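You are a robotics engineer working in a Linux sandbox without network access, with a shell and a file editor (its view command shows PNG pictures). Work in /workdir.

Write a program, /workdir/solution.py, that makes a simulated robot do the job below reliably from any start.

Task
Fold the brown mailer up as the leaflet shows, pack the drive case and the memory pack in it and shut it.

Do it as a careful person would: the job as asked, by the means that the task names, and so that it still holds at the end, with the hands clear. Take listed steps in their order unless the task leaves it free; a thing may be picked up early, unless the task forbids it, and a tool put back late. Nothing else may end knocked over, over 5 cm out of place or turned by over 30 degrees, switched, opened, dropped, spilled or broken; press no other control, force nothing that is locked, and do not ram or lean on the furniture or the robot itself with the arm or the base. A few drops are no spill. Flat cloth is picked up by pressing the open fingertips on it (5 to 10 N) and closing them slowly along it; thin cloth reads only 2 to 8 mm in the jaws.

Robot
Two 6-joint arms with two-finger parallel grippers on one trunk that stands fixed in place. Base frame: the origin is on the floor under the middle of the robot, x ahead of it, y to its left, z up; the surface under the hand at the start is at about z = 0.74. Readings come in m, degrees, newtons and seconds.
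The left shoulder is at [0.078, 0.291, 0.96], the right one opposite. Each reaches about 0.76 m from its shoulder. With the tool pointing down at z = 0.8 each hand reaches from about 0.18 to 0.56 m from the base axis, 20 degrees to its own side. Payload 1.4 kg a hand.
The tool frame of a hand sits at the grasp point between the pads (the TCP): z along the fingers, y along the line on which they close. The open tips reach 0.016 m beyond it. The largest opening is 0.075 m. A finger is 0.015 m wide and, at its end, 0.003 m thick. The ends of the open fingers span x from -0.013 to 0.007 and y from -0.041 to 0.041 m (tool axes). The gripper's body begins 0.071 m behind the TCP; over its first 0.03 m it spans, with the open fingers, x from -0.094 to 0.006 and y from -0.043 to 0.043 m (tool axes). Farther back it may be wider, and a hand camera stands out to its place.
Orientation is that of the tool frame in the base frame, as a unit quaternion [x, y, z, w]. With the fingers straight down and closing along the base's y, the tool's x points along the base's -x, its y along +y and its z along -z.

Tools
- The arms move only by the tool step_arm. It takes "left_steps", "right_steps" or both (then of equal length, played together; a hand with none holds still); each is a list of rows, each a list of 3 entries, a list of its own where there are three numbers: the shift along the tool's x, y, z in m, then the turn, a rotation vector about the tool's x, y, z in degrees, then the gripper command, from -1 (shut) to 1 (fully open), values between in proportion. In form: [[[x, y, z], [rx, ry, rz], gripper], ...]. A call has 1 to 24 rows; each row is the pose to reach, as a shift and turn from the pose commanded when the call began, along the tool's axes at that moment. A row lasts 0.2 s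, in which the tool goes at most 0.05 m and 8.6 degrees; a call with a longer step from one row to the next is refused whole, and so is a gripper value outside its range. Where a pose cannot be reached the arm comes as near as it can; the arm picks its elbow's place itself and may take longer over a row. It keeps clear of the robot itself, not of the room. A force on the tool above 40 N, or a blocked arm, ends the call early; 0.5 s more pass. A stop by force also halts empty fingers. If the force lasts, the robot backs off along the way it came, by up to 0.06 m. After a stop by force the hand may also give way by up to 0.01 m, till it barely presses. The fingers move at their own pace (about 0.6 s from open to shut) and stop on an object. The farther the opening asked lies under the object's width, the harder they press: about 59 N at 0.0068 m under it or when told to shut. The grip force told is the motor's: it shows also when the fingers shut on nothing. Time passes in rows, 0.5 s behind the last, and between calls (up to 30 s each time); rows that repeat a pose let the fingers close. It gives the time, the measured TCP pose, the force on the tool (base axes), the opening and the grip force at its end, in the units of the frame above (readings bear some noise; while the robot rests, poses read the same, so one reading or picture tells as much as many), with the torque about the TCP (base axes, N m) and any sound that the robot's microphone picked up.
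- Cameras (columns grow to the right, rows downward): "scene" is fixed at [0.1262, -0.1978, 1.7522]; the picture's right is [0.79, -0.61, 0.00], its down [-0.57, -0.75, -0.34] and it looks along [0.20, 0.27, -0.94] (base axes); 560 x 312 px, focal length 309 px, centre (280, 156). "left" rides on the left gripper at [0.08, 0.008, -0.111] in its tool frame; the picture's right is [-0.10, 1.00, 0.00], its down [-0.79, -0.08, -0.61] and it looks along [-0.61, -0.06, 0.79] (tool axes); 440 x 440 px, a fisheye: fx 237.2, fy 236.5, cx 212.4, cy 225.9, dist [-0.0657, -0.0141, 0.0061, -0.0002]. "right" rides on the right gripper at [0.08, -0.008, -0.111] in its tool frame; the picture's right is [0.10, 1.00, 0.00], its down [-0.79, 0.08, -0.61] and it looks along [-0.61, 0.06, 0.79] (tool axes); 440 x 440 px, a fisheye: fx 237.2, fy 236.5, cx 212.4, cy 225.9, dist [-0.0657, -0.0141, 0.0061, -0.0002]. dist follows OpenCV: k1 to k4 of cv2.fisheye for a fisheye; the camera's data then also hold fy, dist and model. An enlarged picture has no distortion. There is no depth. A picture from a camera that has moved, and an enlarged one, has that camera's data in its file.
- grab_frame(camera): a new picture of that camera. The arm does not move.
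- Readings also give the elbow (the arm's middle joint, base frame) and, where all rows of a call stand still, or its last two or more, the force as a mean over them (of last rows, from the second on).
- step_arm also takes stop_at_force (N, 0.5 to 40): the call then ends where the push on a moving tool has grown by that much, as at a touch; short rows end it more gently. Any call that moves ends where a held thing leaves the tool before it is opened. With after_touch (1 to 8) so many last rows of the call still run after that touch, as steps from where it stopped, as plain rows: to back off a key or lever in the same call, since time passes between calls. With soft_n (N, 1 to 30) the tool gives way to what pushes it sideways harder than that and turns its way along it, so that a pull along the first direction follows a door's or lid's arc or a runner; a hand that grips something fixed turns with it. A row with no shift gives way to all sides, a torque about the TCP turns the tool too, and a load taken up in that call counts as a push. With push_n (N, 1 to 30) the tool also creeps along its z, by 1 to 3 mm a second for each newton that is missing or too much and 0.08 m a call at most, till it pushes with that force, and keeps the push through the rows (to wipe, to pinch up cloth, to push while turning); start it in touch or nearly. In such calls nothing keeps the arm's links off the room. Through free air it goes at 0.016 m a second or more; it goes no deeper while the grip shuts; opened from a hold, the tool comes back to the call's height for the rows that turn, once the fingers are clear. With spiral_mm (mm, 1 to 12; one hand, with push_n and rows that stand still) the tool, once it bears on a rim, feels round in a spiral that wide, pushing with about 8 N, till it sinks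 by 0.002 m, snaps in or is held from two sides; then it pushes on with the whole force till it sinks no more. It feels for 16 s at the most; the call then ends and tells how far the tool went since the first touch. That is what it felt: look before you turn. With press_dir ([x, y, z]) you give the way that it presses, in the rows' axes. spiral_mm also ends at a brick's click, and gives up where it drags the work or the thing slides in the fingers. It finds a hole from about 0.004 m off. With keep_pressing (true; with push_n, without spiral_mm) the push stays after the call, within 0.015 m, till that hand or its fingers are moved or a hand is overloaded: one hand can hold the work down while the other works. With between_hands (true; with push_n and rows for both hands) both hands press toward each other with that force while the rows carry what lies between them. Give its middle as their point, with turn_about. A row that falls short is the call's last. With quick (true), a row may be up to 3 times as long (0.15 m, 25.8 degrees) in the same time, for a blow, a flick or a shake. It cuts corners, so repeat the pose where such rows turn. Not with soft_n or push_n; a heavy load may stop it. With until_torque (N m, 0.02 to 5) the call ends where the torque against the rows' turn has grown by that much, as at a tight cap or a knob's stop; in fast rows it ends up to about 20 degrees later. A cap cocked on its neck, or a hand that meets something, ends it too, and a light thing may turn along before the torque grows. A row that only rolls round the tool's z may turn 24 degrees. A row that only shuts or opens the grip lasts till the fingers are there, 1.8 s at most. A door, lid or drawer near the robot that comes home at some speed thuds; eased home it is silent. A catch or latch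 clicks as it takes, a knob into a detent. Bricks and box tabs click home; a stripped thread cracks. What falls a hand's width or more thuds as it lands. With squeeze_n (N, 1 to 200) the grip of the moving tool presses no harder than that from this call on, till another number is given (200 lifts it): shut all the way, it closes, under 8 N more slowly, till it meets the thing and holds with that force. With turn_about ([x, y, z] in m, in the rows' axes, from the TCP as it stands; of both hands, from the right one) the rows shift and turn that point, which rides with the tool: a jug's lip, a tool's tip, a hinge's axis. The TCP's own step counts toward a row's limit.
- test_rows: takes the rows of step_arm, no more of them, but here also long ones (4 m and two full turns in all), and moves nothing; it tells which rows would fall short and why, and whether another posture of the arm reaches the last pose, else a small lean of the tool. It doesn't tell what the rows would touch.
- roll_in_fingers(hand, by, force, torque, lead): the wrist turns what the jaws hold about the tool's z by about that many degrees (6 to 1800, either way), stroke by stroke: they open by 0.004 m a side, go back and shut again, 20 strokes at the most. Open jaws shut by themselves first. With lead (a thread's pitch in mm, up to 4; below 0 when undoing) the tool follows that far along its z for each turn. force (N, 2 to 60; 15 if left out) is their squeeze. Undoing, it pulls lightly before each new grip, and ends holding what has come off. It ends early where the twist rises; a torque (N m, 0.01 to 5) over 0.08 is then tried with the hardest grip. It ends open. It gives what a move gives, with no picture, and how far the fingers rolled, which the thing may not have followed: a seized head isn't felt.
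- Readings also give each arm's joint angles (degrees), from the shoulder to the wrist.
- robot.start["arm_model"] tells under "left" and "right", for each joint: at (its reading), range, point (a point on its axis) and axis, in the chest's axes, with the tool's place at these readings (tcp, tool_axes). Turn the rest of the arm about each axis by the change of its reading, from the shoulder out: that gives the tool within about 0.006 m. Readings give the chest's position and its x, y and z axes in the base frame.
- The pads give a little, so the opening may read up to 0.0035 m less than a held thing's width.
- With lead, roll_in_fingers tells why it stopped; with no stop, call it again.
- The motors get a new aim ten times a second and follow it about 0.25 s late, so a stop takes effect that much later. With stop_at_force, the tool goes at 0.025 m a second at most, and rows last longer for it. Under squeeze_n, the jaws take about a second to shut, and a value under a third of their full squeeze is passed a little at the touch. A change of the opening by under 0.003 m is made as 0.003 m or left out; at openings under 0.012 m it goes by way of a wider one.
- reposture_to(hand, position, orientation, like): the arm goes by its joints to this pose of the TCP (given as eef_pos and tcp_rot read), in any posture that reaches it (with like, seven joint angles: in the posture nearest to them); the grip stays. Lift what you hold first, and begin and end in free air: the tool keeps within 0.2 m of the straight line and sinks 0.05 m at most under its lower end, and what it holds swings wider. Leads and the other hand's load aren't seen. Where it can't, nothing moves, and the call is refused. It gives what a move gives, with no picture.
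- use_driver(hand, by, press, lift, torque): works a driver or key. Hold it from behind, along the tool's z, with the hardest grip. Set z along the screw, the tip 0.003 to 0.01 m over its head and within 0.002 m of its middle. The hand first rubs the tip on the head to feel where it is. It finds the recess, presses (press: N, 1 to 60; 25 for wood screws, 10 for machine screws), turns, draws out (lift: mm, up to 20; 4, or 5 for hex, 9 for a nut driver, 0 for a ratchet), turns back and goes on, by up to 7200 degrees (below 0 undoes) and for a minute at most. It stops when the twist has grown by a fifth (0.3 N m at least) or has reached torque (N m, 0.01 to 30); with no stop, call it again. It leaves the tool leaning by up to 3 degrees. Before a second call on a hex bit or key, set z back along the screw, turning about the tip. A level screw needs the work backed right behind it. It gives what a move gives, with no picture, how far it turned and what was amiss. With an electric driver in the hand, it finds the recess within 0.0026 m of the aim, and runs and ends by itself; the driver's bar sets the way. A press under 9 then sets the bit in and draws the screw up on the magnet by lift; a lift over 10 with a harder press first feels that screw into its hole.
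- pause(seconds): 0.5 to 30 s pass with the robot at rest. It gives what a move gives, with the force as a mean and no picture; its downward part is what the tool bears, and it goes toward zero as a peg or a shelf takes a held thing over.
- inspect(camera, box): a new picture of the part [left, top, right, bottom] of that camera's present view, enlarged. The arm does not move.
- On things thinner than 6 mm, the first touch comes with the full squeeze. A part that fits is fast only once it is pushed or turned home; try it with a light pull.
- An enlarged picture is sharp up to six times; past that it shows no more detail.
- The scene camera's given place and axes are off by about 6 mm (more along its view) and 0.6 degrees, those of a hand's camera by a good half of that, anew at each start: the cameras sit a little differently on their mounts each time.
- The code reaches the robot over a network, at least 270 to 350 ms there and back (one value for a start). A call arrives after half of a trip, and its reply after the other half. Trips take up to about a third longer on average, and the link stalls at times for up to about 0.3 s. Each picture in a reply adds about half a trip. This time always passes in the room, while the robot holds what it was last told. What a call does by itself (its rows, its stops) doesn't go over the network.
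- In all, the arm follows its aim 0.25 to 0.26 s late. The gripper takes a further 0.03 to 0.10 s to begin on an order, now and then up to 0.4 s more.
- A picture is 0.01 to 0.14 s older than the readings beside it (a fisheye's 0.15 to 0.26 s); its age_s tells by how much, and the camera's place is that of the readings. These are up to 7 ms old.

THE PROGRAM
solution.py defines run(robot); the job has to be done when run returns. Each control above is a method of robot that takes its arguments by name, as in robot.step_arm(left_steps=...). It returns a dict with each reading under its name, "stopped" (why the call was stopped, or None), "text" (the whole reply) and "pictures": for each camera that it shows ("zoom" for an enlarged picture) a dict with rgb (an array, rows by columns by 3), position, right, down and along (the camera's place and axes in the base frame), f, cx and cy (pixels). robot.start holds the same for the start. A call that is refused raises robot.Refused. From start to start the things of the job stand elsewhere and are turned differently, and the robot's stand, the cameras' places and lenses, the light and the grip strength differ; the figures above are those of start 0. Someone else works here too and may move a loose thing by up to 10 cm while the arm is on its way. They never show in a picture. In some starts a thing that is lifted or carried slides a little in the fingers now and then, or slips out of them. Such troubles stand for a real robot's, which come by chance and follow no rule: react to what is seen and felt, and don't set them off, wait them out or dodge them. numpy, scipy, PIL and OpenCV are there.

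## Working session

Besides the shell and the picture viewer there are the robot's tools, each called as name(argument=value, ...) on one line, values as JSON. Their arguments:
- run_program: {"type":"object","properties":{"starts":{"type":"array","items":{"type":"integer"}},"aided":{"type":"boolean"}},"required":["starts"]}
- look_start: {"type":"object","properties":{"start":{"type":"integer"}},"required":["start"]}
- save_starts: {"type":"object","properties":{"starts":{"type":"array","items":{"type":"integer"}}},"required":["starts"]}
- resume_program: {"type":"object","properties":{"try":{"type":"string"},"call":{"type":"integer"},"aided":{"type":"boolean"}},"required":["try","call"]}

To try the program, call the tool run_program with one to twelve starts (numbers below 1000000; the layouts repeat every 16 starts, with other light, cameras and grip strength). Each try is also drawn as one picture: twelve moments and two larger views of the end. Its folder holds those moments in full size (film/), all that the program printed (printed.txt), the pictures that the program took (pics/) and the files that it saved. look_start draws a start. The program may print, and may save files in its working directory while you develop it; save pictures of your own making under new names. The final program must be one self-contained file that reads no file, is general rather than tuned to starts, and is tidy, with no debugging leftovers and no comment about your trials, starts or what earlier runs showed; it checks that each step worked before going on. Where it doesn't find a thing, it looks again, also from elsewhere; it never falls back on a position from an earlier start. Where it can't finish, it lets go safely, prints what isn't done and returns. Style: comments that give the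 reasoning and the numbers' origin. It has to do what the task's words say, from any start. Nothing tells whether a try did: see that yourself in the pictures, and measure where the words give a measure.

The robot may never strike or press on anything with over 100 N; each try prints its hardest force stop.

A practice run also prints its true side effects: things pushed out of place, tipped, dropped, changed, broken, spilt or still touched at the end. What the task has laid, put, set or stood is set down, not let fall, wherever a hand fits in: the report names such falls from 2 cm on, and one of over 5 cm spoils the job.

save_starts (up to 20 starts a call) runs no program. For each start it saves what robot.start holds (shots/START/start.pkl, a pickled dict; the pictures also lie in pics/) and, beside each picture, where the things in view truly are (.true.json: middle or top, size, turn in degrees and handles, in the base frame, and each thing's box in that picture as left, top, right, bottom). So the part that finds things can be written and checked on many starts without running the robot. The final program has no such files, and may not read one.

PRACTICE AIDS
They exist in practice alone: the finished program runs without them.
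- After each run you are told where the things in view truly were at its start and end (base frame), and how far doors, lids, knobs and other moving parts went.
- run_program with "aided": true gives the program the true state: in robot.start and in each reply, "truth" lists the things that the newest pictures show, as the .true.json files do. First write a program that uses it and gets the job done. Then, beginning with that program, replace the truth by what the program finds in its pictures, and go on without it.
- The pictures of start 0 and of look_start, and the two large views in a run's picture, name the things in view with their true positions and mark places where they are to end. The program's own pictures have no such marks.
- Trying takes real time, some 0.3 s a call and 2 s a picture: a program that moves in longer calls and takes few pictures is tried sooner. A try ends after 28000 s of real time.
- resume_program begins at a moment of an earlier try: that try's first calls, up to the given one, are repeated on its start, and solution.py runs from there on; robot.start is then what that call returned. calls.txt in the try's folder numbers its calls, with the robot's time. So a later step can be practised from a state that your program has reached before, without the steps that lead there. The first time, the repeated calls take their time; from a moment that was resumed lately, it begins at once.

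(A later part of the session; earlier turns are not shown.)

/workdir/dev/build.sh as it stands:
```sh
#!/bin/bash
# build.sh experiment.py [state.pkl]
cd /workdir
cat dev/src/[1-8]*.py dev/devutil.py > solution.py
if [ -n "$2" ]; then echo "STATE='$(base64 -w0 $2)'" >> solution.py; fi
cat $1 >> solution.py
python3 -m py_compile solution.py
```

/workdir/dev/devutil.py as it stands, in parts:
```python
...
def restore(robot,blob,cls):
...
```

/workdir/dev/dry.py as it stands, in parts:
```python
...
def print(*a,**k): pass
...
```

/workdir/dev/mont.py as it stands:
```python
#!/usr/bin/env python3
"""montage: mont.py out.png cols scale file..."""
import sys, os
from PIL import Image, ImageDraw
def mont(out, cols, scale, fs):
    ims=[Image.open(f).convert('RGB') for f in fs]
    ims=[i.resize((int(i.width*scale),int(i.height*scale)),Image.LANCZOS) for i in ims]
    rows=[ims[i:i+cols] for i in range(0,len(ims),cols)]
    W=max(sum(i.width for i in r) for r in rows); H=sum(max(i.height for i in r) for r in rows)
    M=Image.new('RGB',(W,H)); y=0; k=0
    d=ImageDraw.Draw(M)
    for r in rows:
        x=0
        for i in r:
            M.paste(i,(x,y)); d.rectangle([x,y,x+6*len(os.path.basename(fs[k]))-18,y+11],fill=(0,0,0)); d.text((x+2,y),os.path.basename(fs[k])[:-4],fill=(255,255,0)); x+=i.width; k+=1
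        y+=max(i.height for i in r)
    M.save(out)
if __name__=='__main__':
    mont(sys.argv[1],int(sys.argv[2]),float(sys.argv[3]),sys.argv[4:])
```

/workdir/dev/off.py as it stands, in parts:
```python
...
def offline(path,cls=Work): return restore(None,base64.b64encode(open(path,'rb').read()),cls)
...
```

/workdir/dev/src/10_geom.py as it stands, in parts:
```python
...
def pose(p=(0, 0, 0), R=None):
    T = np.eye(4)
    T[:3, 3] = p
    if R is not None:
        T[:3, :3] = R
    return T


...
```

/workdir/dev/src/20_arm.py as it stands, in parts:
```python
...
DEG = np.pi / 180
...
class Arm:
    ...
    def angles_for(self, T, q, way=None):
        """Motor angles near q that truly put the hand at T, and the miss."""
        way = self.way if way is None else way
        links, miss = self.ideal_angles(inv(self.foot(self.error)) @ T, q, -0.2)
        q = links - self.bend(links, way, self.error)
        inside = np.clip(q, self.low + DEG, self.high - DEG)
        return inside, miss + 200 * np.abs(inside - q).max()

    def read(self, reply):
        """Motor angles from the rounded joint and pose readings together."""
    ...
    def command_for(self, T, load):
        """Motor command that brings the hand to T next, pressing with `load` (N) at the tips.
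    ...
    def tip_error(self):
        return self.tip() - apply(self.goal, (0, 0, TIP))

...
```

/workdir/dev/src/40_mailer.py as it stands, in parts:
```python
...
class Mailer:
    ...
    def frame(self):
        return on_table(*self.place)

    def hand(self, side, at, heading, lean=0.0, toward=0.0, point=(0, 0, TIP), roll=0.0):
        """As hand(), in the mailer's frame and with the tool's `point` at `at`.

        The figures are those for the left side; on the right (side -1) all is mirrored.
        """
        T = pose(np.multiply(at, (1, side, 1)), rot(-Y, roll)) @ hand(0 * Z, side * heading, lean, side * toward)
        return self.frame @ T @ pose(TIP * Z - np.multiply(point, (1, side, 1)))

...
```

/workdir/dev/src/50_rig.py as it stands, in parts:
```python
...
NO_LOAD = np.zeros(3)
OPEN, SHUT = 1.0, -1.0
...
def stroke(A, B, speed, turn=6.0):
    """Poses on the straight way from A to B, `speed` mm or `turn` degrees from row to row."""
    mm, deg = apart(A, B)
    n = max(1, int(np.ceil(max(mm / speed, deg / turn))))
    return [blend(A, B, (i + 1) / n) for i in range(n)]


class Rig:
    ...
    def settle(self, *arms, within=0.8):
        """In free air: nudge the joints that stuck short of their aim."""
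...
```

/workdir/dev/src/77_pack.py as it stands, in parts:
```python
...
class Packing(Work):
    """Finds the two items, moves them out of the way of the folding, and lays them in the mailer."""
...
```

```bash
cd /workdir && cat dev/src/77_pack.py dev/src/78_lid.py dev/src/80_run.py dev/devutil.py dev/x1.py dev/x2.py
```

```text
# ------------------------------------------------------------------ the things to pack

class Packing(Work):
    """Finds the two items, moves them out of the way of the folding, and lays them in the mailer."""
    SQUEEZE = 20    # N: ample for things of this size, and light enough for a carton

    def search(self, item):
        """Find the item anywhere on the table; if the scene camera does not show it, the hands look round."""
        rig, table = self.rig, self.table
        for side, y in ((0, 0), (1, 300), (-1, 300), (1, 60), (-1, 60)):
            if side:
                self.go(side, hand((340, side * y, 920), -15 * side), OPEN)
            view = rig.look(self.arm[side]) if side else rig.overview()
            place, score = item.find(view, table.plan, (table.inside > 10) & (table.leaflet > 10))
            print('search', item.name, place, round(score, 2))  # dbg
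            if score > 0.6:
                item.place = place
                return
            if side:
                self.stand_by(side)
        raise Failed(f"the {item.name} was not found")

    def grasp(self, item, place, leans):
        """The best way to take the item when it lies at `place`: (side, hand in the item's frame)."""
        things, options = cKDTree(self.things(item)), []
        side = 1 if place[1] > 0 else -1
        arm = self.arm[side]
        for lean in leans:
            for turn in (0, 180):
                grasp = pose(R=rot(Z, turn)) @ hand(Z, 0, lean)
                T = on_table(*place) @ grasp
                room = min(things.query(hand_points(T, item.size[1] + 16))[0].min(), gap_to_stand(T) - 5)
                if room > 1 and max(arm.angles_for(shifted(T, z * Z), arm.home)[1] for z in (0, 60)) < 1:
                    options.append((min(room, 20) - abs(wrap(place[2] + turn + 15 * side)) / 10, side, grasp))
            if options:
                return max(options, key=lambda option: option[0])[1:]

    def pick(self, item, leans):
        """Take the item across its middle, after a last look from right above it."""
        rig = self.rig
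        for _ in range(6):
            found = self.grasp(item, item.place, leans)
            require(found, f"no hand gets at the {item.name}")
            side, grasp = found
            arm, was = self.arm[side], item.place
            self.go(side, shifted(on_table(*was) @ grasp, 55 * Z), OPEN)
            place, score = item.find(rig.look(arm), Plan(was[:2], (170, 170), 2.0))
            print('over', item.name, place, round(score, 2), item_error(self, item, place))  # dbg
            if score < 0.6:
                self.stand_by(side)
                self.search(item)
                continue
            item.place = np.r_[place[:2], was[2] + wrap(place[2] - was[2], 180)]
            if np.abs(item.place - was).max() < 10:
                break
        T = on_table(*item.place) @ grasp
        near = shifted(T, 25 * Z)
        rig.move({arm: stroke(arm.goal, near, 12) + stroke(near, T, 7)})
        rig.settle(arm)
        for _ in range(4):      # a light grip shuts slowly
            before = arm.opening
            rig.move({arm: [(T, NO_LOAD, SHUT)] * 5}, squeeze_n=self.SQUEEZE)
            if before - arm.opening < 0.5:
                break
        note(self, arm, f'{item.name} {arm.opening}')  # dbg
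        rig.carrying = True
        self.holds(side, item)
        return side, grasp

    def holds(self, side, item):
        if abs(self.arm[side].opening - item.size[1]) > 4:
            raise Slipped(f"the {item.name} is not in the fingers")

    def set_down(self, side, item, T):
        """Lower the item till it bears on what is under it, let go and rise clear of it."""
        rig, arm = self.rig, self.arm[side]
        rig.move({arm: stroke(arm.goal, T, 5) + [(T, -1.5 * Z)] * 2})
        note(self, arm, 'down')  # dbg
        rig.carrying, loose = False, grip_for(item.size[1] + 7)
        rig.move({arm: [(T, NO_LOAD, loose)] * 4 + stroke(T, shifted(T, 24 * Z), 8)}, squeeze_n=200)

    def shift(self, item, taken):
        """Put the item on the nearest free spot of the table outside the cells `taken`."""
        table, plan = self.table, self.table.plan
        for other in self.items:
            if other is not item:
                taken = taken | plan.cover([other.outline], on_table(*other.place))
        room = np.minimum(np.minimum(plan.distance(taken), table.leaflet - 30) - item.size[0] / 2, table.inside - 35)
        cost = np.linalg.norm(plan.xy - item.place[:2], axis=2) + 25 * np.maximum(15 - room, 0)
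        cost[plan.xy[..., 1] * item.place[1] < 0] = np.inf
        spots = plan.xy[::3, ::3].reshape(-1, 2)[cost[::3, ::3].argsort(None)[:40]]
        places = (np.r_[xy, -turn * np.sign(xy[1])] for xy in spots for turn in (10, 70))
        place = next((p for p in places if all(self.grasp(item, p, [lean]) for lean in (5, item.lean))), None)
        require(place is not None, f"there is no room to put the {item.name} aside")
        print('shift', item.name, item.place, place)  # dbg
        side, grasp = self.pick(item, (item.lean, 15, 30, 0))
        arm = self.arm[side]
        if grasp[0, 0] > 0:     # taken the other way round
            place[2] += 180
        T, held = on_table(*place) @ grasp, apply(inv(arm.goal), item.points())
        self.rig.move({arm: stroke(arm.goal, shifted(arm.goal, 15 * Z), 8)})
        self.rig.move({arm: free_way(self.rig, arm, shifted(T, 15 * Z), self.things(item), held, 10)})
        self.holds(side, item)
        self.set_down(side, item, T)
        item.place = place
        self.stand_by(side)

    def clear_away(self, frames):
        """Move the items off where the blank, on its way through `frames`, and low hands will come."""
        plan = self.table.plan
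        taken = plan.cover([rectangle(180, 330, -260, -100), rectangle(-10, 45, 200, 270)], frames[-1])
        taken |= plan.cover([rectangle(-90, 80, -225, 225), rectangle(-40, 40, -285, 285)], on_table(*BENCH))
        for F in frames:
            taken |= plan.cover(BLANK, F)
        for item in self.items:
            if (self.table.at(plan.distance(taken), item.points()).min() < 12
                    or not self.grasp(item, item.place, [item.lean])):
                self.shift(item, taken)

    def put(self, item, u, v, turn, roll):
        """Carry the item to the mailer's side, over the wall and down to (u, v) on its floor."""
        rig, box = self.rig, self.box
        side, _ = self.pick(item, [item.lean])
        arm = self.arm[side]

        def at(*spot):
            return box.frame @ pose(spot, rot(-Y, roll) @ rot(Z, -turn * side)) @ hand(Z, 0, item.lean)

        held = apply(inv(arm.goal), item.points())
        rig.move({arm: stroke(arm.goal, shifted(arm.goal, 18 * Z), 9)})
        path = free_way(rig, arm, at(-20, 190 * side, 18), self.things(item), held, 12)
        for spot, speed in (((-20, 185 * side, 80), 24), ((u - 10, 0.6 * v, 80), 24), ((u, 0.6 * v, 70), 10),
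                            ((u, 0.6 * v, 32), 14), ((u, v, 28), 6)):
            path += stroke(path[-1], at(*spot), speed)
        rig.move({arm: path})
        rig.settle(arm)
        note(self, arm, 'over'); rig.look(arm)  # dbg
        self.holds(side, item)
        self.set_down(side, item, at(u, v, THICK + item.size[1] / 2 * roll * DEG))
        item.place = place_of(box.frame @ pose((u, v, 0), rot(Z, turn)))
        return side

    def run(self):
        """The memory pack goes crosswise to one end, the drive case lengthwise to the other."""
        rig, box = self.rig, self.box
        memory, drive = self.items
        for side in self.arm:
            self.stand_by(side)
        self.look({"lid": 0})
        end = 1 if memory.place[1] > 0 else -1
        side = self.put(memory, 0, 30 * end, 0, 0)

        # The open fingers have no room nearer to the wall, so they shut and push the pack on.
        def finger(v, z):
            return box.hand(end, (0, v, z), 0, memory.lean)

        arm = self.arm[side]
        rig.move({arm: [(finger(-4, 34), NO_LOAD, SHUT)] * 4 + stroke(finger(-4, 34), finger(-4, 10), 8)
                  + stroke(finger(-4, 10), finger(32, 10), 5)})
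        rig.settle(arm)
        rig.move({arm: [finger(20, 10)] + stroke(finger(20, 10), shifted(finger(20, 90), self.way(1, -25 * X)), 20)})
        self.stand_by(side)
        self.look()
        in_box(self)  # dbg
        side = self.put(drive, 11, -25 * end, 90, 14)
        arm = self.arm[side]
        rig.move({arm: stroke(arm.goal, arm.goal @ pose(-70 * Z), 20)})
        self.look()
        in_box(self)  # dbg


# ------------------------------------------------------------------ the lid

class Lid(Work):
    """Leaflet, steps 6 and 7.

    The lid has no catch: it stays shut because the flap springs against the front wall. So the
    flap is never folded by more than it takes to get it in, and the wings just to a right angle.
    """
    UPRIGHT = Mailer((0, 0, 0)).panel_poses({"back": 90}, np.eye(4))["lid"]
    # The way in, with the fingertips astride lid and flap: their angles, the opening, the hand's
    # roll, and the force downward and toward the lid that the two creases then take.
    ROOF = np.array([(16, 52, 64, 0, 0, 0), (19, 68, 64, -4, 1.4, 0), (23, 90, 62, -8, 2.5, 0.8),
                     (25, 108, 58, -10, 3.2, 1.5), (27, 117, 51, -10, 3.5, 1.3), (34, 117, 48.5, 0, 3.2, 0),
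                     (45, 117, 47, 13, 2.4, 0), (56, 117, 47, 20, 2.1, 0), (66, 115, 48, 26, 2.1, 0)])

    def on_lid(self, T):
        """Carry a pose given for the upright lid along to where the lid leans."""
        return self.box.panel_poses()["lid"] @ inv(self.box.frame @ self.UPRIGHT) @ T

    def pinch_lid(self, side):
        """Take the upright lid by one wing, with the fingertips reaching past the wing's crease."""
        T = self.on_lid(self.box.hand(side, (54, 66, 98), -90, 70, -90))
        before = shifted(T, self.way(side, (0, 85, 20)))
        self.rig.move({self.arm[side]: self.reach(side, before, grip_for(44)) + stroke(before, T, 15)
                       + [(T, NO_LOAD, SHUT)] * 6})
        self.pinched(side, "the lid")

    def bend(self, arm, at, first, last, force, most, lead=20):
        """Push a panel round its crease; at(angle) gives the pose, the way to push and the grip.

        The arm is as soft as the card, so the command stays just ahead of the angle that the
        hand has truly reached, and the force grows as long as the hand trails.
        """
        reached = aim = first
        for _ in range(int(abs(last - first) / lead) + 12):
            goal = min(last, max(aim, reached + lead))
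            self.push(arm, [(T, force * way, grip) for T, way, grip in map(at, steps(aim, goal, 8))])
            aim = goal
            tips, way = [apply(at(a)[0], TIP * Z) for a in (aim, aim - 10)], at(aim - 5)[1]
            lag = (tips[0] - apply(arm.loaded_pose(), TIP * Z)) @ way
            reached = aim - 10 * lag / ((tips[0] - tips[1]) @ way)
            if (aim == last and reached > last - 4) or (force >= most and (aim == last or aim - reached > lead)):
                break
            force = np.clip(force + min(0.25 * lag, 1.2), 1, most)
        note(self, arm, f'bent {aim:.0f} {reached:.0f} F{force:.1f}')  # dbg

    def steer(self, arm, legs, most=3):
        """Go through lists of (pose, force, grip); between them, add the force that was missing."""
        extra = np.zeros(3)
        for leg in legs:
            self.rig.move({arm: [(T, force + extra, grip) for T, force, grip in leg]})
            lag = apply(arm.goal, TIP * Z) - apply(arm.loaded_pose(), TIP * Z)
            extra = np.clip(extra + 0.2 * lag, -most, most)
            note(self, arm, f'{lag}')  # dbg

    def straddle(self, panel, ahead, past, opening):
        """An open hand at a wing or the flap; its near pad ends `ahead` of the lid, `past` the crease."""
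        if panel == "flap":
            side, at, lean, roll = 1, (54 - ahead, 18, 167 - past), 36, np.interp(past, (-35, 0), (14, 0))
        else:
            side, at, lean, roll = panel[1], (54 - ahead, 82 - past, 106), np.interp(past, (-20, 35), (62, 80)), 0
        return self.on_lid(self.box.hand(side, at, -90, lean, -90, (0, -opening / 2, TIP), roll))

    def crack_at(self, panel, deg, final=32, clear=0.0):
        """Pose, way to push and grip; from 125 degrees on, the hand goes straight in, 1 mm a degree."""
        arc = min(deg, 125)
        (out, ahead), (back, behind) = polar(41, arc), polar(1, arc - 90)
        off = clear + np.interp(deg, (0, 90, 125), (6, 3, 1.4))
        past, ahead = deg - arc - out - off * back, ahead + off * behind
        ahead = np.interp(deg, (125, 150), (ahead, final - 1.4))
        opening = np.interp(deg, (100, 125, 150), (56, 42, final))
        T = self.straddle(panel, ahead, past, opening)
        way = self.straddle(panel, ahead - behind * (deg < 125), past + back, opening) - T
        return T, unit(way[:3, 3]), grip_for(opening)

    def crack(self, side, panel, last, force, most, final=32):
        """Bring the open hand to a wing or the flap and fold it with the far pad."""
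        arm = self.arm[side]
        first, _, grip = self.crack_at(panel, 0, final, 16)
        before = first @ pose(-25 * Z)
        self.rig.move({arm: self.reach(side, before, grip) + stroke(before, first, 15)
                       + [first, self.crack_at(panel, 0, final, 6)[0]]})
        self.bend(arm, lambda a: self.crack_at(panel, a, final), 0, last, force, most)

    def fold_wing(self, side, final=31):
        """Fold a wing till it and the lid fit between jaws `final` mm apart; it springs back to square."""
        arm, wing = self.arm[side], ("wing", side)
        self.crack(side, wing, 150, 3, 8, final)
        self.push(arm, [(arm.goal, NO_LOAD, arm.grip)] * 2)
        self.dwell(6)
        note(self, arm, f'dwelt {arm.opening}')  # dbg
        self.push(arm, [(self.straddle(wing, *row), NO_LOAD, grip_for(row[2])) for row in (
            (final, 48, final + 2), (45, 48, 52), *((60, past, 70) for past in (46, 40, 20, 0, -25, -50)))])

    def fold_flap(self):
        self.crack(1, "flap", 110, 6, 10)
        self.dwell(4)
        note(self, self.rig.left, 'dwelt')  # dbg
        rows = [(self.crack_at("flap", a), np.interp(a, (70, 100), (0, 2))) for a in steps(110, 45, 9)]
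        self.push(self.rig.left, [(T, force * way, grip) for (T, way, grip), force in rows])

    def flap_hand(self, lid, flap):
        """The left hand on the faces of the flap."""
        upright = Mailer(self.box.place).panel_poses({"back": 90})["flap"]
        T = self.box.hand(1, (54, 25, 182), -90, 45, -90)
        return self.box.panel_poses({"lid": lid, "flap": flap})["flap"] @ inv(upright) @ T

    def pinch_flap(self):
        T = self.flap_hand(0, 44)
        before = T @ pose(-70 * Z)
        self.rig.move({self.rig.left: self.reach(1, before, grip_for(50)) + [before] + stroke(before, T, 15)
                       + [(T, NO_LOAD, SHUT)] * 6})
        self.pinched(1, "the flap")

    def hold_ridge(self, side, force):
        """Press on a side wall's outer edge, which finds its way between the slightly open tips."""
        rig, arm = self.rig, self.arm[side]
        T = self.box.hand(side, (20, 95, 58.5), 0, 45, -90, (0, 4, TIP))
        before = T @ pose(-30 * Z)
        rig.move({arm: self.reach(side, before, grip_for(8)) + stroke(before, T @ pose(-10 * Z), 7)})
        rig.settle(arm)
        rig.move({arm: stroke(arm.goal, T, 4) + [(T, self.way(side, (0, -1, -f))) for f in steps(0, force, 3)]})

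    def lean_lid(self):
        """Draw the lid forward by the flap, so that it stays leaning, and let go."""
        left = self.rig.left

        def lean(a, force):
            P = self.box.panel_poses({"lid": a})["lid"]
            along = min(7, force / np.tan(max(a, 1) * DEG))     # with this the load is downward only
            return self.flap_hand(a, np.interp(a, (20, 38), (46, 35))), force * P[:3, 2] - along * P[:3, 0], SHUT

        stops = (0, 12, 22, 30, 38, 38)
        self.steer(left, [[lean(a, min(2.4, 0.5 + a / 6)) for a in steps(p, q, 3)] for p, q in zip(stops, stops[1:])])
        self.dwell(6)
        T = lean(22, 0)[0]
        self.rig.move({left: [lean(a, (a - 22) / 8) for a in steps(38, 22, 3)]
                       + [(T, NO_LOAD, grip_for(g)) for g in (12, 24, 36, 36)] + stroke(T, T @ pose(-55 * Z), 15)})

    def roof_row(self, k, above=0.0):
        """The waypoint at row k of ROOF; the near fingertip is 42 mm down the flap."""
        lid, flap, opening, roll, down, back = (np.interp(k, range(len(self.ROOF)), c) for c in self.ROOF.T)
        at = apply(self.box.panel_poses({"lid": lid, "flap": flap})["flap"], (219.5 + 42, 15, 0))
        R = self.box.hand(1, 0 * Z, -90, 36, -90, roll=roll)[:3, :3]
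        return pose(at + above * Z - R @ (0, -opening / 2, TIP), R), self.way(1, (back, 0, -down)), grip_for(opening)

    def tuck_flap(self):
        """Bring the lid down with the flap bent under it, till the flap is inside the front wall."""
        first = self.roof_row(0, 30)
        self.rig.move({self.rig.left: self.reach(1, first[0], first[2]) + [first]
                       + [self.roof_row(0, h) for h in steps(30, 0, 7)]})
        self.steer(self.rig.left, [[self.roof_row(k) for k in steps(row, row + 1, 0.25)]
                                   for row in range(len(self.ROOF) - 1)])

    def lid_hand(self, deg, opening=68, roll=-7):
        """The left hand's far pad on the lid: its pose, the way to push and the grip."""
        lid = self.box.panel_poses({"lid": deg})["lid"]
        R = self.box.hand(1, 0 * Z, -90, 36, -90, roll=roll)[:3, :3]
        return pose(apply(lid, (181.5, 18, 0)) - R @ (0, opening / 2, TIP), R), lid[:3, 2], grip_for(opening)

    def press_shut(self):
        """Take the near finger off the flap and push the lid home with the far one."""
        rig, left = self.rig, self.rig.left
        rows = [self.lid_hand(67, 48, roll) for roll in steps(26, 0, 6)]
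        rows += [self.lid_hand(68, g, (48 - g) / 3) for g in steps(48, 68, 4)]
        rig.move({left: [(T, -3.5 * Z, grip) for T, _, grip in rows]})
        self.bend(left, self.lid_hand, 68, 92, 4, 10, 10)
        rig.move({left: [(left.goal, -8 * Z)]})
        self.dwell(8)
        note(self, left, 'dwelt')  # dbg
        rig.move({left: [(left.goal, -3 * Z), left.goal] + stroke(left.goal, shifted(left.goal, 70 * Z), 8)})

    def run(self):
        rig, box, right = self.rig, self.box, self.rig.right
        self.go(1, box.hand(1, (0, 200, 110), -60, 40, -90))
        self.pinch_lid(-1)
        self.look({"lid": 0})
        self.hold(-1)
        self.press(-1, 5)
        self.fold_wing(1)
        self.look({"lid": 0, ("wing", 1): 87})
        self.fold_flap()
        self.look({"lid": 0, "flap": 66})
        self.pinch_flap()
        T, self.holder = right.goal, None
        rig.move({right: [T, T] + [(T, NO_LOAD, grip_for(20))] * 3
                  + stroke(T, shifted(T, self.way(-1, (0, 90, 20))), 20)})
        self.look({"lid": 0, "flap": 46, ("wing", 1): 87})
        self.hold(1)
        self.press(1, 7)
        self.fold_wing(-1)
        self.look({"lid": 0, "flap": 46, ("wing", -1): 87})
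        self.holder = None
        self.hold_ridge(-1, 18)
        self.lean_lid()
        self.look({"lid": 20, "flap": 54, ("wing", 1): 87, ("wing", -1): 87})
        self.tuck_flap()
        self.look({"lid": 66, "flap": 115})
        require(box.fold["lid"] > 58 and box.fold["flap"] > 95, "the flap did not go in")
        self.press_shut()
        self.look({"lid": 90, "flap": 90})
        self.rise(-1, 40)
        for side in self.arm:
            self.stand_by(side)
        self.dwell(10)
        self.look({"lid": 90, "flap": 90})


def run(robot):
    rig = Rig(robot)
    box, table, views = survey(rig)
    items = [Item("memory pack", (84, 44, 17), True, 30), Item("drive case", (104, 38, 16), False, 8)]
    walls, sides, packing, lid = (part(rig, box, table, items) for part in (Walls, Sides, Packing, Lid))
    surveyed(walls, views)  # dbg
    for item in items:
        packing.search(item)
    print('flat', walls.flat_place())  # dbg
    packing.clear_away(walls.drag_frames(walls.flat_place()))
    for part in (walls, sides, packing, lid):
        keep(part, type(part).__name__)  # dbg
        part.run()
# ---- development helpers
import pickle, base64, sys, zlib
np.set_printoptions(precision=1,suppress=True,linewidth=200)
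def tname(k):
    if isinstance(k,tuple): return 'brown mailer '+('left ' if k[1]>0 else 'right ')+{'outer':'outer wall','top':'wall top','inner':'inner wall','wing':'lid wing'}.get(k[0],k[0])
    return 'brown mailer '+{'front':'front wall','back':'back wall','flap':'tuck flap'}.get(k,k)
def short(k): return (k[0].replace('front ear','fe').replace('back ear','be')+('L' if k[1]>0 else 'R')) if isinstance(k,tuple) else k
def truth_of(r): return {t['name']:t for t in r.get('truth',[])}
class D: G=None; T={}; fresh={}; seen={}; n=0; t=0; calls=0
def saw(r):
    T=truth_of(r); D.T.update(T); D.fresh.update(T); D.t=r.get('t',D.t)
def changes(T):
    new=[k for k in PANELS if tname(k) in T and abs(T[tname(k)]['now']-D.seen.get(k,0))>1.9]
    D.seen.update({k:T[tname(k)]['now'] for k in new})
    return ' '.join(f"{short(k)}={D.seen[k]:.0f}" for k in new)
def true_frame(T):
    m=T.get('brown mailer')
    if not m: return None
    A=[(0,0)];B=[m['centre'][:2]]
    for k,p in (('front',(-54,0)),('back',(54,0)),(('outer',1),(0,93)),(('outer',-1),(0,-93))):
        if tname(k) in T: A.append(p);B.append(T[tname(k)]['pivot'][:2])
    A=np.array(A,float);B=np.array(B)*1000; a=A-A.mean(0);b=B-B.mean(0); y0=(m['yaw']+90)*DEG
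    yaw=np.degrees(np.arctan2((a[:,0]*b[:,1]-a[:,1]*b[:,0]).sum()+8000*np.sin(y0),(a*b).sum()+8000*np.cos(y0)))
    return on_table(*(B.mean(0)-rot(Z,yaw)[:2,:2]@A.mean(0)),yaw)
def true_state(T):
    F=true_frame(T)
    if F is None or D.G is None: return None,{}
    return place_of(D.G@F),{'floor':T['brown mailer']['tilt'],**{k:T[tname(k)]['now'] for k in PANELS if tname(k) in T}}
def packed(views): return [dict(lens={**v.lens,'rgb':cv2.imencode('.png',v.rgb)[1]},camera=v.camera,open=np.packbits(v.open)) for v in views]
def unpacked(vs):
    out=[]
    for d in vs:
        v=View({**d['lens'],'rgb':cv2.imdecode(d['lens']['rgb'],1)},d['camera']); v.open=np.unpackbits(d['open'])[:v.open.size].reshape(v.open.shape)>0; out.append(v)
    return out
def surveyed(w,views):
    F=true_frame(D.T)
    if F is not None: D.G=w.box.frame@inv(F); print('G',w.box.place-place_of(F))
    pickle.dump(dict(views=packed(views),place=w.box.place,truth=D.T,G=D.G),open('survey.pkl','wb')); D.fresh={}
def keep(w,name):
    print(f'--- {name} t={D.t:.0f} call {D.calls}')
    t=w.table
    d=dict(arms=[a.__dict__ for a in w.rig.arms],fix=w.rig.scene_fix,lens={**w.rig.scene.lens,'rgb':None},box=w.box.__dict__,items=[i.__dict__ for i in w.items],G=D.G,
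           top=np.packbits(t.top),leaf=np.packbits(t.leaflet==0),points=np.float32(t.points),holder=w.holder and w.holder.side,in_hand=w.in_hand)
    open(name+'.pkl','wb').write(zlib.compress(pickle.dumps(d)))
def restore(robot,blob,cls):
    d=pickle.loads(zlib.decompress(base64.b64decode(blob)))
    def new(c,x): o=c.__new__(c); o.__dict__.update(x); return o
    rig=new(Rig,dict(robot=robot,arms=[new(Arm,x) for x in d['arms']],clicks=0,carrying=False,scene_fix=d['fix'],scene=View({**d['lens'],'rgb':np.zeros((312,560,3),np.uint8)})))
    rig.left,rig.right=rig.arms; D.G=d['G']
    if robot: rig.take(robot.start)
    p=Plan(); un=lambda b:np.unpackbits(b)[:p.shape[0]*p.shape[1]].reshape(p.shape)>0
    table=new(Table,dict(plan=p,top=un(d['top']),inside=p.distance(~un(d['top'])),leaflet=p.distance(un(d['leaf'])),points=d['points']))
    w=cls(rig,new(Mailer,d['box']),table,[new(Item,x) for x in d['items']])
    w.holder,w.in_hand=d['holder'] and w.arm[d['holder']],d['in_hand']
    return w
def other(w,cls): return cls(w.rig,w.box,w.table,w.items)
def note(w,arm,label,pt=(0,0,TIP)):
    print('  ',label,apply(inv(w.box.frame),apply(arm.loaded_pose(),pt)),np.round(w.box.frame[:3,:3].T@arm.force),changes(truth_of(w.rig.reply)))
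def true_item(name):
    t=D.T.get(name)
    if t and D.G is not None: return place_of(D.G@on_table(t['centre'][0]*1000,t['centre'][1]*1000,t['yaw']))
def item_error(w,item,place):
    p=true_item(item.name)
    if p is not None: return np.r_[(place-p)[:2],wrap(place[2]-p[2],180)]
def in_box(w):
    for it in w.items:
        p=true_item(it.name)
        if p is not None: print('  in box',it.name,place_of(inv(D.G@true_frame(D.T))@on_table(*p)),D.T[it.name]['centre'][2],D.T[it.name]['tilt'])
USE_TRUTH=False
fit_really=globals().get('fit_mailer')
def fit_mailer(box,views,folds,*a,**k):
    D.n+=1; place,fold=true_state(D.fresh); was=box.place.copy(); f=sys._getframe(2)
    label=f"{type(f.f_locals.get('self')).__name__}.{f.f_code.co_name}+{f.f_lineno-f.f_code.co_firstlineno}"
    pickle.dump(dict(views=packed(views),box=box.__dict__,folds=folds,place=place,fold=fold,label=label,truth=D.fresh,G=D.G),open(f'look{D.n:02d}.pkl','wb'))
    try: out=fit_really(box,views,folds,*a,**k)
    except Failed:
        print('NOT RECOGNISED',box.quality[0]); out=dict.fromkeys(folds,0)
        if not USE_TRUTH: raise
    seen=' '.join(f"{short(k)}:{box.fold[k]:.0f}"+(f"({box.fold[k]-fold[k]:+.0f})" if k in fold else '') for k in folds)
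    print(f'L{D.n}',label,box.place,'' if place is None else f'err {box.place-place}',seen,'q',getattr(box,'quality',[0])[0],'|',changes(D.fresh))
    if USE_TRUTH and place is not None:
        box.place=place; box.fold.update({k:v for k,v in fold.items() if k!='floor' or k in folds})
    D.fresh={}
    return out
class Counted:
    def __init__(s,r): s.r=r; s.start=r.start; s.Refused=r.Refused
    def __getattr__(s,n):
        def call(**k):
            D.calls+=1; r=getattr(s.r,n)(**k); D.t=r.get('t',D.t)
            f=sys._getframe(1); names=[]
            while f and len(names)<6: names.append(f.f_code.co_name); f=f.f_back
            open('log.txt','a').write(f"#{D.calls} {n} {names} {[(a,len(b) if isinstance(b,list) else b) for a,b in k.items()]}\n{r['text'][:1500] if n=='step_arm' else ''}\n"); return r
        return call
run_really=run
def run(robot):
    try: run_really(Counted(robot))
    except Failed as e:
        import traceback; print('FAILED',e,[f.name for f in traceback.extract_tb(e.__traceback__)][2:-1])
USE_TRUTH=True
USE_TRUTH=True
def run_really(robot):
    w=restore(robot,STATE,Packing); w.run(); keep(w,'Lid'); other(w,Lid).run()
```

```bash
cd /workdir && ls runs | tail -20 && ls runs/075_start0 | head -80 && sed -n 255,300p runs/075_start0/calls.txt
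```

```text
069_start3
070_start3
071_start3
072_start3
073_start3
074_start0
074_start2
074_start7
074_start8
075_start0
075_start2
075_start7
075_start8
076_start0
077_start0
077_start1
077_start3
077_start4
077_start5
079_start8
Packing.pkl
Sides.pkl
Walls.pkl
calls.txt
creased.pkl
ears.pkl
film
film.png
left.pkl
look01.pkl
look02.pkl
look03.pkl
look04.pkl
look05.pkl
look06.pkl
look07.pkl
look08.pkl
look09.pkl
look10.pkl
look11.pkl
look12.pkl
look13.pkl
look14.pkl
look15.pkl
look16.pkl
look17.pkl
look18.pkl
look19.pkl
look20.pkl
look21.pkl
look22.pkl
look23.pkl
look24.pkl
look25.pkl
look26.pkl
pics
printed.txt
solution.py
survey.pkl
255 543.4 s step_arm
256 546.6 s step_arm
257 547.0 s inspect
258 547.6 s grab_frame
259 548.2 s grab_frame
260 549.7 s step_arm
261 552.9 s step_arm
262 556.0 s step_arm
263 559.0 s step_arm
264 559.4 s inspect
265 559.9 s grab_frame
266 560.5 s grab_frame
267 563.4 s step_arm
268 563.8 s grab_frame
269 566.4 s step_arm
270 567.5 s step_arm
271 568.6 s step_arm
272 569.8 s step_arm
273 571.9 s step_arm
274 573.9 s step_arm
275 575.7 s step_arm
276 577.0 s step_arm
277 582.9 s step_arm
278 585.7 s step_arm
279 586.8 s step_arm
280 588.1 s step_arm
281 589.7 s step_arm
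282 590.1 s grab_frame
283 593.2 s step_arm
284 595.5 s step_arm
285 599.5 s step_arm
286 600.6 s step_arm
287 601.7 s step_arm
288 602.8 s step_arm
289 604.9 s step_arm
290 609.4 s step_arm
291 609.7 s inspect
292 610.3 s grab_frame
293 610.9 s grab_frame
294 615.3 s step_arm
295 615.6 s grab_frame
296 618.3 s step_arm
297 619.4 s step_arm
298 620.5 s step_arm
299 621.7 s step_arm
300 623.6 s step_arm
```

```bash
cd /workdir && cat dev/off.py dev/sv5.py dev/dry.py dev/x3.py dev/last.sh dev/pr.sh; ls shots
```

```text
# offline access to the sources
import glob,pickle
exec(''.join(open(f).read() for f in sorted(glob.glob('/workdir/dev/src/[1-8]*.py')))+open('/workdir/dev/devutil.py').read())
import os,functools
def offline(path,cls=Work): return restore(None,base64.b64encode(open(path,'rb').read()),cls)
@functools.cache
def table_of(start): return offline(sorted(glob.glob(f'/workdir/runs/*_start{start}/Walls.pkl'))[-1]).table
exec(open('/workdir/dev/off.py').read())
items = {i.name:i for i in [Item("memory pack", (84, 44, 17), True, 30), Item("drive case", (104, 38, 16), False, 8)]}
tiles=[]
for s in (0,3,4,5):
    data=pickle.load(open(f'/workdir/runs/077_start{s}/held.pkl','rb'))
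    for k in (0,7):
        d=data[k]; v=unpacked(d['views'])[0]; it=items[d['name']]; F=d['T']@inv(d['grasp']); t=d['truth']
        Ft=on_table(*place_of(d['G']@on_table(t['centre'][0]*1000,t['centre'][1]*1000,t['yaw'])))
        img=cv2.resize(v.rgb[...,::-1],None,fx=2,fy=2)
        for m,c in ((it.silhouette(v,on_table(*place_of(F))),(0,0,255)),(it.silhouette(v,Ft),(255,255,0)),(np.uint8(v.open),(0,255,255))):
            cv2.drawContours(img,cv2.findContours(cv2.resize(m,None,fx=2,fy=2,interpolation=0),cv2.RETR_LIST,cv2.CHAIN_APPROX_NONE)[0],-1,c,1)
        tiles.append(img[200:600,250:610])
cv2.imwrite('/workdir/pics/m.png',np.vstack([np.hstack(tiles[i::2]) for i in (0,1)]))
# kinematic dry run of the whole job on a saved layout
import sys,json,time
exec(open('/workdir/dev/off.py').read())
import builtins
def dry(s,parts=(0,1,2,3)):
    st=pickle.load(open(f'/workdir/shots/{s}/start.pkl','rb')); st.setdefault('text','')
    T={}
    for f in glob.glob(f'/workdir/shots/{s}/pics/*.true.json'):
        d=json.load(open(f)); T.update({t['name']:t for t in (d['things'] if isinstance(d,dict) else d)})
    tp=lambda n,o=0:np.r_[np.array(T[n]['centre'][:2])*1000,T[n]['yaw']+o]
    class Rb:
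        start=st
        def pause(**k): return None
    rig=Rig(Rb); rig.take=lambda r:None; rig.reply={}
    for a in rig.arms: a.goal=a.true_pose()
    box=Mailer(tp('brown mailer',90))
    ex,ey,eyaw,lx=LAY[s]; F=on_table(ex,ey,eyaw); p=Plan()
    table=Table.__new__(Table); table.plan=p; table.top=p.cover([rectangle(0,700,-460,460)],F); table.inside=p.distance(~table.top)
    table.leaflet=p.distance(p.cover([rectangle(lx,lx+180,-230,210)],F)); table.points=np.concatenate([apply(F,[(lx+155*f,y,255*f) for y in range(-230,211,12)]) for f in np.linspace(0,1,22)])
    items=[Item("memory pack",(84,44,17), True, 30),Item("drive case",(104,38,16), False, 8)]
    for i in items: i.place=tp(i.name); i.find=(lambda i:lambda *a:(i.place.copy(),1))(i)
    ws=[c(rig,box,table,items) for c in (Walls,Sides,Packing,Lid)]
    leaf=cKDTree(table.points); worst={}
    def move(paths,**o):
        f=sys._getframe(1); name=f.f_code.co_name
        if name in ('push','go','come_down','bend','steer'): name=f.f_back.f_code.co_name+'>'+name
        for k in range(max(map(len,paths.values()))):
            for arm,path in paths.items():
                if k>=len(path): continue
                pt=path[k]; Tt,load,arm.grip=(*pt,arm.grip)[:3] if isinstance(pt,tuple) else (pt,NO_LOAD,arm.grip)
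                q,miss=arm.command_for(Tt,load); arm.q=arm.aim.copy(); arm.sent=q; arm.opening=37.5*(arm.grip+1); arm.force=np.zeros(3); arm.torque=np.zeros(3)
                H=hand_points(Tt,arm.opening); oth=rig.arms[arm is rig.left]
                m=dict(miss=-miss+1,leaf=min(leaf.query(H)[0].min(),leaf.query(forearm_points(arm,arm.aim))[0].min()-38)-12,stand=gap_to_stand(arm.chain(q)[0])-2,hand=cKDTree(hand_points(oth.goal,oth.opening)).query(H)[0].min()-20)
                if name not in ('pick','set_down','shift','put','run'): m['item']=cKDTree(np.concatenate([i.points() for i in items])).query(H)[0].min()-10
                for kk,v in m.items():
                    if v<0: key=f'{name}/{arm.name[0]}/{kk}'; worst[key]=min(worst.get(key,0),round(v))
    rig.move=move; rig.settle=lambda *a,**k:None; rig.look=lambda a:None
    park(rig,*rig.arms)
    fp=ws[0].flat_place(); P0=[i.place.copy() for i in items]
    ws[2].clear_away(ws[0].drag_frames(fp))
    moved=[f'{i.name[:3]}->{i.place.round()}' for i,q in zip(items,P0) if np.abs(i.place-q).max()>1]
    for k in parts: ws[k].run()
    builtins.print(s,fp[0],*moved,worst)
LAY={0:(215,80,4,455),1:(250,-60,8,465),2:(272,-20,1,470),3:(222,-45,2,445),4:(278,0,7,465),5:(335,-60,-3,430),6:(240,-135,-2,465),7:(182,0,0,455),8:(352,-45,-1,465),9:(160,-110,-6,465),10:(170,25,0,460),11:(230,0,2,470),12:(305,-45,-1,470),13:(175,50,0,465),14:(150,20,2,470),15:(155,-80,-6,465)}
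def require(c,m):
    if not c and ('room' in m or 'gets at' in m): builtins.print('REQ',m)
def print(*a,**k): pass
note=keep=in_box=item_error=print
def look(self,e=None):
    self.track(); self.box.fold.update(e or {})
Work.look=look; Packing.holds=lambda *a:None
if __name__=='__main__':
    parts=[int(c) for c in sys.argv[1]]
    for s in sys.argv[2:]: dry(int(s),parts)
USE_TRUTH=True
def run_really(robot):
    rig = Rig(robot)
    box, table, views = survey(rig)
    items = [Item("memory pack", (84, 44, 17), True, 30), Item("drive case", (104, 38, 16), False, 8)]
    w=Packing(rig,box,table,items); surveyed(w,views); data=[]
    for item in items: w.search(item)
    for item in items*2:
        try:
            side,grasp=w.pick(item,(item.lean,15,30,0)); arm=w.arm[side]; T0=arm.goal
            def see(label):
                v=rig.look(arm); t=D.T[item.name]; c=apply(inv(arm.true_pose()@inv(grasp))@D.G,np.array(t['centre'])*1000)
                print(label,c,t['tilt'],round(arm.opening,1),end=' | '); data.append(dict(views=packed([v]),truth=t,G=D.G,T=arm.true_pose(),grasp=grasp,name=item.name))
            see('0')
            B=hand((400,190*side,TABLE),0,item.lean)
            for T in (shifted(T0,18*Z),shifted(B,25*Z),shifted(B,95*Z),shifted(B,(10,-170*side,95)),shifted(B,(10,-170*side,30)),shifted(T0,25*Z)):
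                rig.move({arm:stroke(arm.goal,T,20)}); see('')
            print(); w.set_down(side,item,T0); w.stand_by(side)
        except Slipped as e:
            rig.carrying=False; print('z',arm.tip()[2]-TABLE); w.rise(side,30); park(rig,arm); w.search(item)
    pickle.dump(data,open('held.pkl','wb'))
#!/bin/bash
# last.sh cols scale [n last pictures] [run dir]: montage of the program's pictures
cd /workdir; d=${4:-$(ls -dt runs/*/ | head -1)}
python3 dev/mont.py pics/m.png $1 $2 $(ls $d/pics/*.png | tail -${3:-8})
#!/bin/bash
# pr.sh [regex of truth items to drop] : last run's print, shortened
d=$(ls -dt /workdir/runs/*/ | head -1)
sed -E "s/ (${1:-xx})[LR]?=-?[0-9]+//g" $d/printed.txt | cut -c1-190
0
1
10
11
12
13
14
15
16
17
18
19
2
3
33
4
49
5
6
7
8
9
```

```bash
cd /workdir && grep -n -A14 -- '--- Packing' runs/075_start0/printed.txt | cut -c1-220; grep -n -B2 -A28 'def put' runs/075_start0/solution.py | sed -n 8,32p; ls runs/075_start0/pics | tail -20
```

```text
75:--- Packing t=553 call 261
76-L25 Packing.run+6 [420.2   1.3   0.5] err [-0.2 -0.8  0.1] lid:3 q 0.85 | 
77-over memory pack [ 315.2 -288.9   70.1] 0.71 [ 1.2 -0.   0.7]
78-   memory pack 42.9 [-104.9 -291.5    3.9] [-1. -0.  6.] 
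79-   over [ -8.2 -52.8   5.6] [ 0. -1. 12.] back=90
80-   down [ -0.8 -35.8   4.6] [-0. -0.  3.] 
81-L26 Packing.run+20 [448.6  23.  -20.7] err [ -54.  -122.8   -4.3]  q 0.03 | 
82-  in box memory pack [ -20.5 -215.2 -159.1] 0.748 0
83-  in box drive case [-153.6  194.    52.9] 0.748 0
84-over drive case [412.  376.5  36.5] 0.84 [1.9 1.3 0. ]
85-   drive case 37.699999999999996 [-152.8  194.4    2.7] [-0. -1.  0.] 
86-stopped: stopped in row 1 (left hand): the arm was blocked (forearm on something outside); the commanded pose is now the measured one
87-FAILED stopped in row 1 (left hand): the arm was blocked (forearm on something outside); the commanded pose is now the measured one ['run', 'put', 'settle']
1863-
1864-        def at(*spot):
1865-            return box.frame @ pose(spot, rot(-Y, roll) @ rot(Z, -turn * side)) @ hand(Z, 0, item.lean)
1866-
1867-        held = apply(inv(arm.goal), item.points())
1868-        rig.move({arm: stroke(arm.goal, shifted(arm.goal, 18 * Z), 9)})
1869-        path = free_way(rig, arm, at(-20, 190 * side, 18), self.things(item), held, 12)
1870-        for spot, speed in (((-20, 185 * side, 80), 24), ((u - 10, 0.6 * v, 80), 24), ((u, 0.6 * v, 70), 10),
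1871-                            ((u, 0.6 * v, 32), 14), ((u, v, 28), 6)):
1872-            path += stroke(path[-1], at(*spot), speed)
1873-        rig.move({arm: path})
1874-        rig.settle(arm)
1875-        note(self, arm, 'over'); rig.look(arm)  # dbg
1876-        self.holds(side, item)
1877-        self.set_down(side, item, at(u, v, THICK + item.size[1] / 2 * roll * DEG))
1878-        item.place = place_of(box.frame @ pose((u, v, 0), rot(Z, turn)))
1879-        return side
1880-
1881-    def run(self):
1882-        """The memory pack goes crosswise to one end, the drive case lengthwise to the other."""
1883-        rig, box = self.rig, self.box
1884-        memory, drive = self.items
1885-        for side in self.arm:
1886-            self.stand_by(side)
299_right.json
299_right.png
305_zoom.json
305_zoom.png
306_left.json
306_left.png
307_right.json
307_right.png
309_right.json
309_right.png
324_right.json
324_right.png
333_zoom.json
333_zoom.png
334_left.json
334_left.png
335_right.json
335_right.png
338_left.json
338_left.png
```

```bash
cd /workdir && cat > solution.py <<'E'
def run(robot):
    print(robot.start['text'][:1500])
    robot.grab_frame(camera='right'); robot.grab_frame(camera='left'); robot.grab_frame(camera='scene')
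E
```

```text
(no output)
```

resume_program(try="075_start0", call=278, aided=true)

```text
start 0: the program ran to its end; ended at 588 s after 3 calls; force stops 0; side effects: memory pack is still touched; picture: runs/080_start0/film.png
truly, at the start (base frame, m): brown mailer middle [0.354, 0.054, 0.741], turned -101.0 degrees; drive case middle [0.408, 0.379, 0.748], turned 37.0 degrees; brown mailer inside top [0.358, 0.053, 0.743], turned -101.0 degrees; memory pack middle [0.419, -0.237, 0.748], turned 175.0 degrees; brown mailer left front ear middle [0.295, 0.182, 0.741], turned to -0.0 degrees (shut 90.0, open 0.0); brown mailer left outer wall middle [0.378, 0.175, 0.741], turned to -0.0 degrees (shut 90.0, open 0.0); brown mailer front wall middle [0.271, 0.07, 0.741], turned to 0.0 degrees (shut 90.0, open 0.0); brown mailer left wall top middle [0.385, 0.209, 0.741], turned to 0.0 degrees (shut 90.0, open 0.0); brown mailer left inner wall middle [0.391, 0.241, 0.741], turned to 0.0 degrees (shut 90.0, open 0.0); brown mailer left back ear middle [0.458, 0.149, 0.741], turned to 0.0 degrees (shut 90.0, open 0.0); brown mailer back wall middle [0.437, 0.037, 0.741], turned to -0.0 degrees (shut 90.0, open 0.0); brown mailer right front ear middle [0.25, -0.041, 0.741], turned to -0.0 degrees (shut 90.0, open 0.0); brown mailer right outer wall middle [0.33, -0.068, 0.741], turned to -0.0 degrees (shut 90.0, open 0.0); brown mailer left lid wing middle [0.539, 0.123, 0.741], turned to 0.0 degrees (shut 90.0, open 0.0); brown mailer right wall top middle [0.323, -0.101, 0.741], turned to 0.0 degrees (shut 90.0, open 0.0); brown mailer right back ear middle [0.413, -0.074, 0.741], turned to 0.0 degrees (shut 90.0, open 0.0)
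truly, at the end (base frame, m): brown mailer middle [0.422, 0.006, 0.741], turned -89.0 degrees; drive case middle [0.408, 0.379, 0.748], turned 37.0 degrees; memory pack middle [0.419, -0.026, 0.77], turned -179.0 degrees; brown mailer front wall middle [0.368, 0.005, 0.772], turned to 90.4 degrees (shut 90.0, open 0.0); brown mailer right inner wall middle [0.423, -0.08, 0.774], turned to 99.1 degrees (shut 90.0, open 0.0); brown mailer right outer wall middle [0.423, -0.087, 0.772], turned to 89.6 degrees (shut 90.0, open 0.0); brown mailer right wall top middle [0.423, -0.084, 0.803], turned to 80.2 degrees (shut 90.0, open 0.0); brown mailer back wall middle [0.476, 0.007, 0.772], turned to 89.1 degrees (shut 90.0, open 0.0); brown mailer lid middle [0.477, 0.007, 0.855], turned to 0.8 degrees (shut 90.0, open 0.0); brown mailer left inner wall middle [0.421, 0.092, 0.774], turned to 100.4 degrees (shut 90.0, open 0.0); brown mailer right lid wing middle [0.478, -0.098, 0.855], turned to 0.0 degrees (shut 90.0, open 0.0); brown mailer left wall top middle [0.42, 0.096, 0.803], turned to 78.8 degrees (shut 90.0, open 0.0); brown mailer left outer wall middle [0.42, 0.099, 0.772], turned to 89.6 degrees (shut 90.0, open 0.0); brown mailer left lid wing middle [0.475, 0.111, 0.855], turned to 1.4 degrees (shut 90.0, open 0.0); brown mailer tuck flap middle [0.477, 0.007, 0.934], turned to 0.2 degrees (shut 90.0, open 0.0); mailer leaflet middle [0.766, 0.119, 0.873], turned -82.0 degrees
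truly, parts that move: brown mailer left front ear turns from 90 (shut) to 0 (open) degrees: -0 at the start, -0 to 89.5 on the way, 89.5 at the end; brown mailer left outer wall turns from 90 (shut) to 0 (open) degrees: -0 at the start, -0 to 89.6 on the way, 89.6 at the end; brown mailer front wall turns from 90 (shut) to 0 (open) degrees: 0 at the start, 0 to 90.4 on the way, 90.4 at the end; brown mailer left wall top turns from 90 (shut) to 0 (open) degrees: 0 at the start, 0 to 78.8 on the way, 78.8 at the end; brown mailer left inner wall turns from 90 (shut) to 0 (open) degrees: 0 at the start, 0 to 100.4 on the way, 100.4 at the end; brown mailer left back ear turns from 90 (shut) to 0 (open) degrees: 0 at the start, 0 to 0 on the way, 0 at the end; brown mailer back wall turns from 90 (shut) to 0 (open) degrees: -0 at the start, -0 to 89.1 on the way, 89.1 at the end; brown mailer right front ear turns from 90 (shut) to 0 (open) degrees: -0 at the start, -0 to 89.5 on the way, 89.5 at the end
t: 585.7
left_eef_pos: [0.4205, 0.2383, 0.8659]
left_tcp_rot: [0.503, 0.847, -0.141, 0.095]
left_ft_force: [-1.3, 0.2, -0.5]
left_ft_torque: [0.0, 0.0, 0.02]
left_opening: 0.0244
left_grip_force: 0.1
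left_joint angles: [6.4, 26.9, 0.0, 96.8, 53.0, 70.7, -54.5]
left_elbow: [0.1979, 0.2841, 1.196]
right_eef_pos: [0.4132, -0.0327, 0.7747]
right_tcp_rot: [-0.03, 0.976, 0.006, 0.216]
right_ft_force: [1.4, 1.5, -1.4]
right_ft_torque: [-0.03, 0.06, -0.03]
right_opening: 0.0429
right_grip_force: 16.0
right_joint angles: [39.5, 39.7, 0.0, 100.4, 19.2, 104.5, 33.4]
right_elbow: [0.2058, -0.18, 1.163]
right joints allow a turn about the tool's z of: [80.0, -160.0]
chest position: [0.0001, 0.0001, 0.96]
chest axes: [[1.0, 0.0, 0.0], [0.0, 1.0, 0.0], [0.0, 0.0, 1.0]]
```

```bash
cd /workdir && cat > /tmp/a.py <<'E'
exec(open('/workdir/dev/off.py').read())
w=offline('runs/075_start0/Packing.pkl',Packing); a=w.rig.right
print(a.low/DEG,a.high/DEG)
w.box.place=np.array([420.4,2.1,0.4])
T=w.box.frame@pose((0,-30,28))@hand(Z,0,30)
q,m=a.angles_for(T,a.aim); print(q/DEG,m)
r={'right_eef_pos': [0.4132, -0.0327, 0.7747],'right_tcp_rot': [-0.03, 0.976, 0.006, 0.216],'right_ft_force': [1.4, 1.5, -1.4],'right_ft_torque': [-0.03, 0.06, -0.03],'right_opening': 0.0429,'right_joint angles': [39.5, 39.7, 0.0, 100.4, 19.2, 104.5, 33.4]}
a.read(r); print(a.q/DEG); a.goal=T; print(a.tip_error())
E
python3 /tmp/a.py; grep -n -A22 'def settle' runs/075_start0/solution.py; cat runs/075_start0/pics/324_right.json; python3 dev/mont.py pics/m.png 2 1 runs/075_start0/pics/324_right.png runs/080_start0/pics/*right.png; ls runs/080_start0/pics
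```

```text
[-148.  -88.    2.  -88.    2. -118.] [173. 118. 175.  88. 178. 118.]
[ 39.7  39.3 100.4  18.7 104.7  33.4] 0.001183088422841995
[ 39.5  39.7 100.4  19.2 104.5  33.4]
[-2.4 -3.7 -4.6]
937:    def settle(self, *arms, within=0.8):
938-        """In free air: nudge the joints that stuck short of their aim."""
939-        for _ in range(3):
940-            commands = {}
941-            for arm in arms:
942-                if np.linalg.norm(arm.tip_error()) > within:
943-                    short = arm.aim - arm.q
944-                    way = np.where(np.abs(short) > 0.05 * DEG, np.sign(short), 0)
945-                    q = np.where(way == 0, arm.sent, np.where(
946-                        way == arm.way, arm.sent + short, arm.aim + 0.8 * arm.FRICTION * way))
947-                    arm.way = np.where(way == 0, arm.way, way)
948-                    arm.aim = arm.angles_for(arm.goal, arm.aim)[0]
949-                    commands[arm] = [(q, arm.grip)]
950-            if not commands:
951-                return
952-            self.send(commands)
953-
954-    def look(self, arm):
955-        """A picture from a hand's camera, with the calibrated pose of that camera."""
956-        reply = self.robot.grab_frame(camera=arm.name)
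957-        saw(reply)  # dbg
958-        view = View(reply["pictures"][arm.name])
959-        view.arm, view.q = arm, arm.ideal_angles(view.camera @ inv(arm.mount), arm.q, -0.2)[0]
{"position": [0.2857, -0.0617, 0.8242], "right": [-0.1492, 0.9811, -0.1235], "down": [0.4762, 0.1808, 0.8605], "along": [0.8665, 0.0696, -0.4942], "f": 237.2, "cx": 212.4, "cy": 225.9, "fy": 236.5, "dist": [-0.0657, -0.0141, 0.0061, -0.0002], "model": "fisheye", "age_s": 0.176}324_right.json
324_right.png
325_left.json
325_left.png
326_scene.json
326_scene.png
```

```bash
cd /workdir && cat > /tmp/x.py <<'E'
def run_really(robot):
    w=restore(robot,STATE,Packing); a=w.rig.right; rig=w.rig
    w.box.place=np.array([420.4,2.1,0.4])
    at=lambda *s:w.box.frame@pose(s)@hand(Z,0,30)
    a.aim=a.q.copy(); path=[at(0,-18,70)]
    path+=stroke(path[-1],at(0,-18,32),14); path+=stroke(path[-1],at(0,-30,28),6)
    for T in path: a.sent=a.command_for(T,NO_LOAD)[0]
    a.grip=SHUT
    send=rig.send
    def s(c,**k):
        print('cmd',c[a][0][0]/DEG); send(c,**k); print('sent',a.sent/DEG,'q',a.q/DEG,'aim',a.aim/DEG,a.tip_error(),a.force)
    rig.send=s
    rig.settle(a)
E
dev/build.sh /tmp/x.py runs/075_start0/Packing.pkl
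```

```text
(no output)
```

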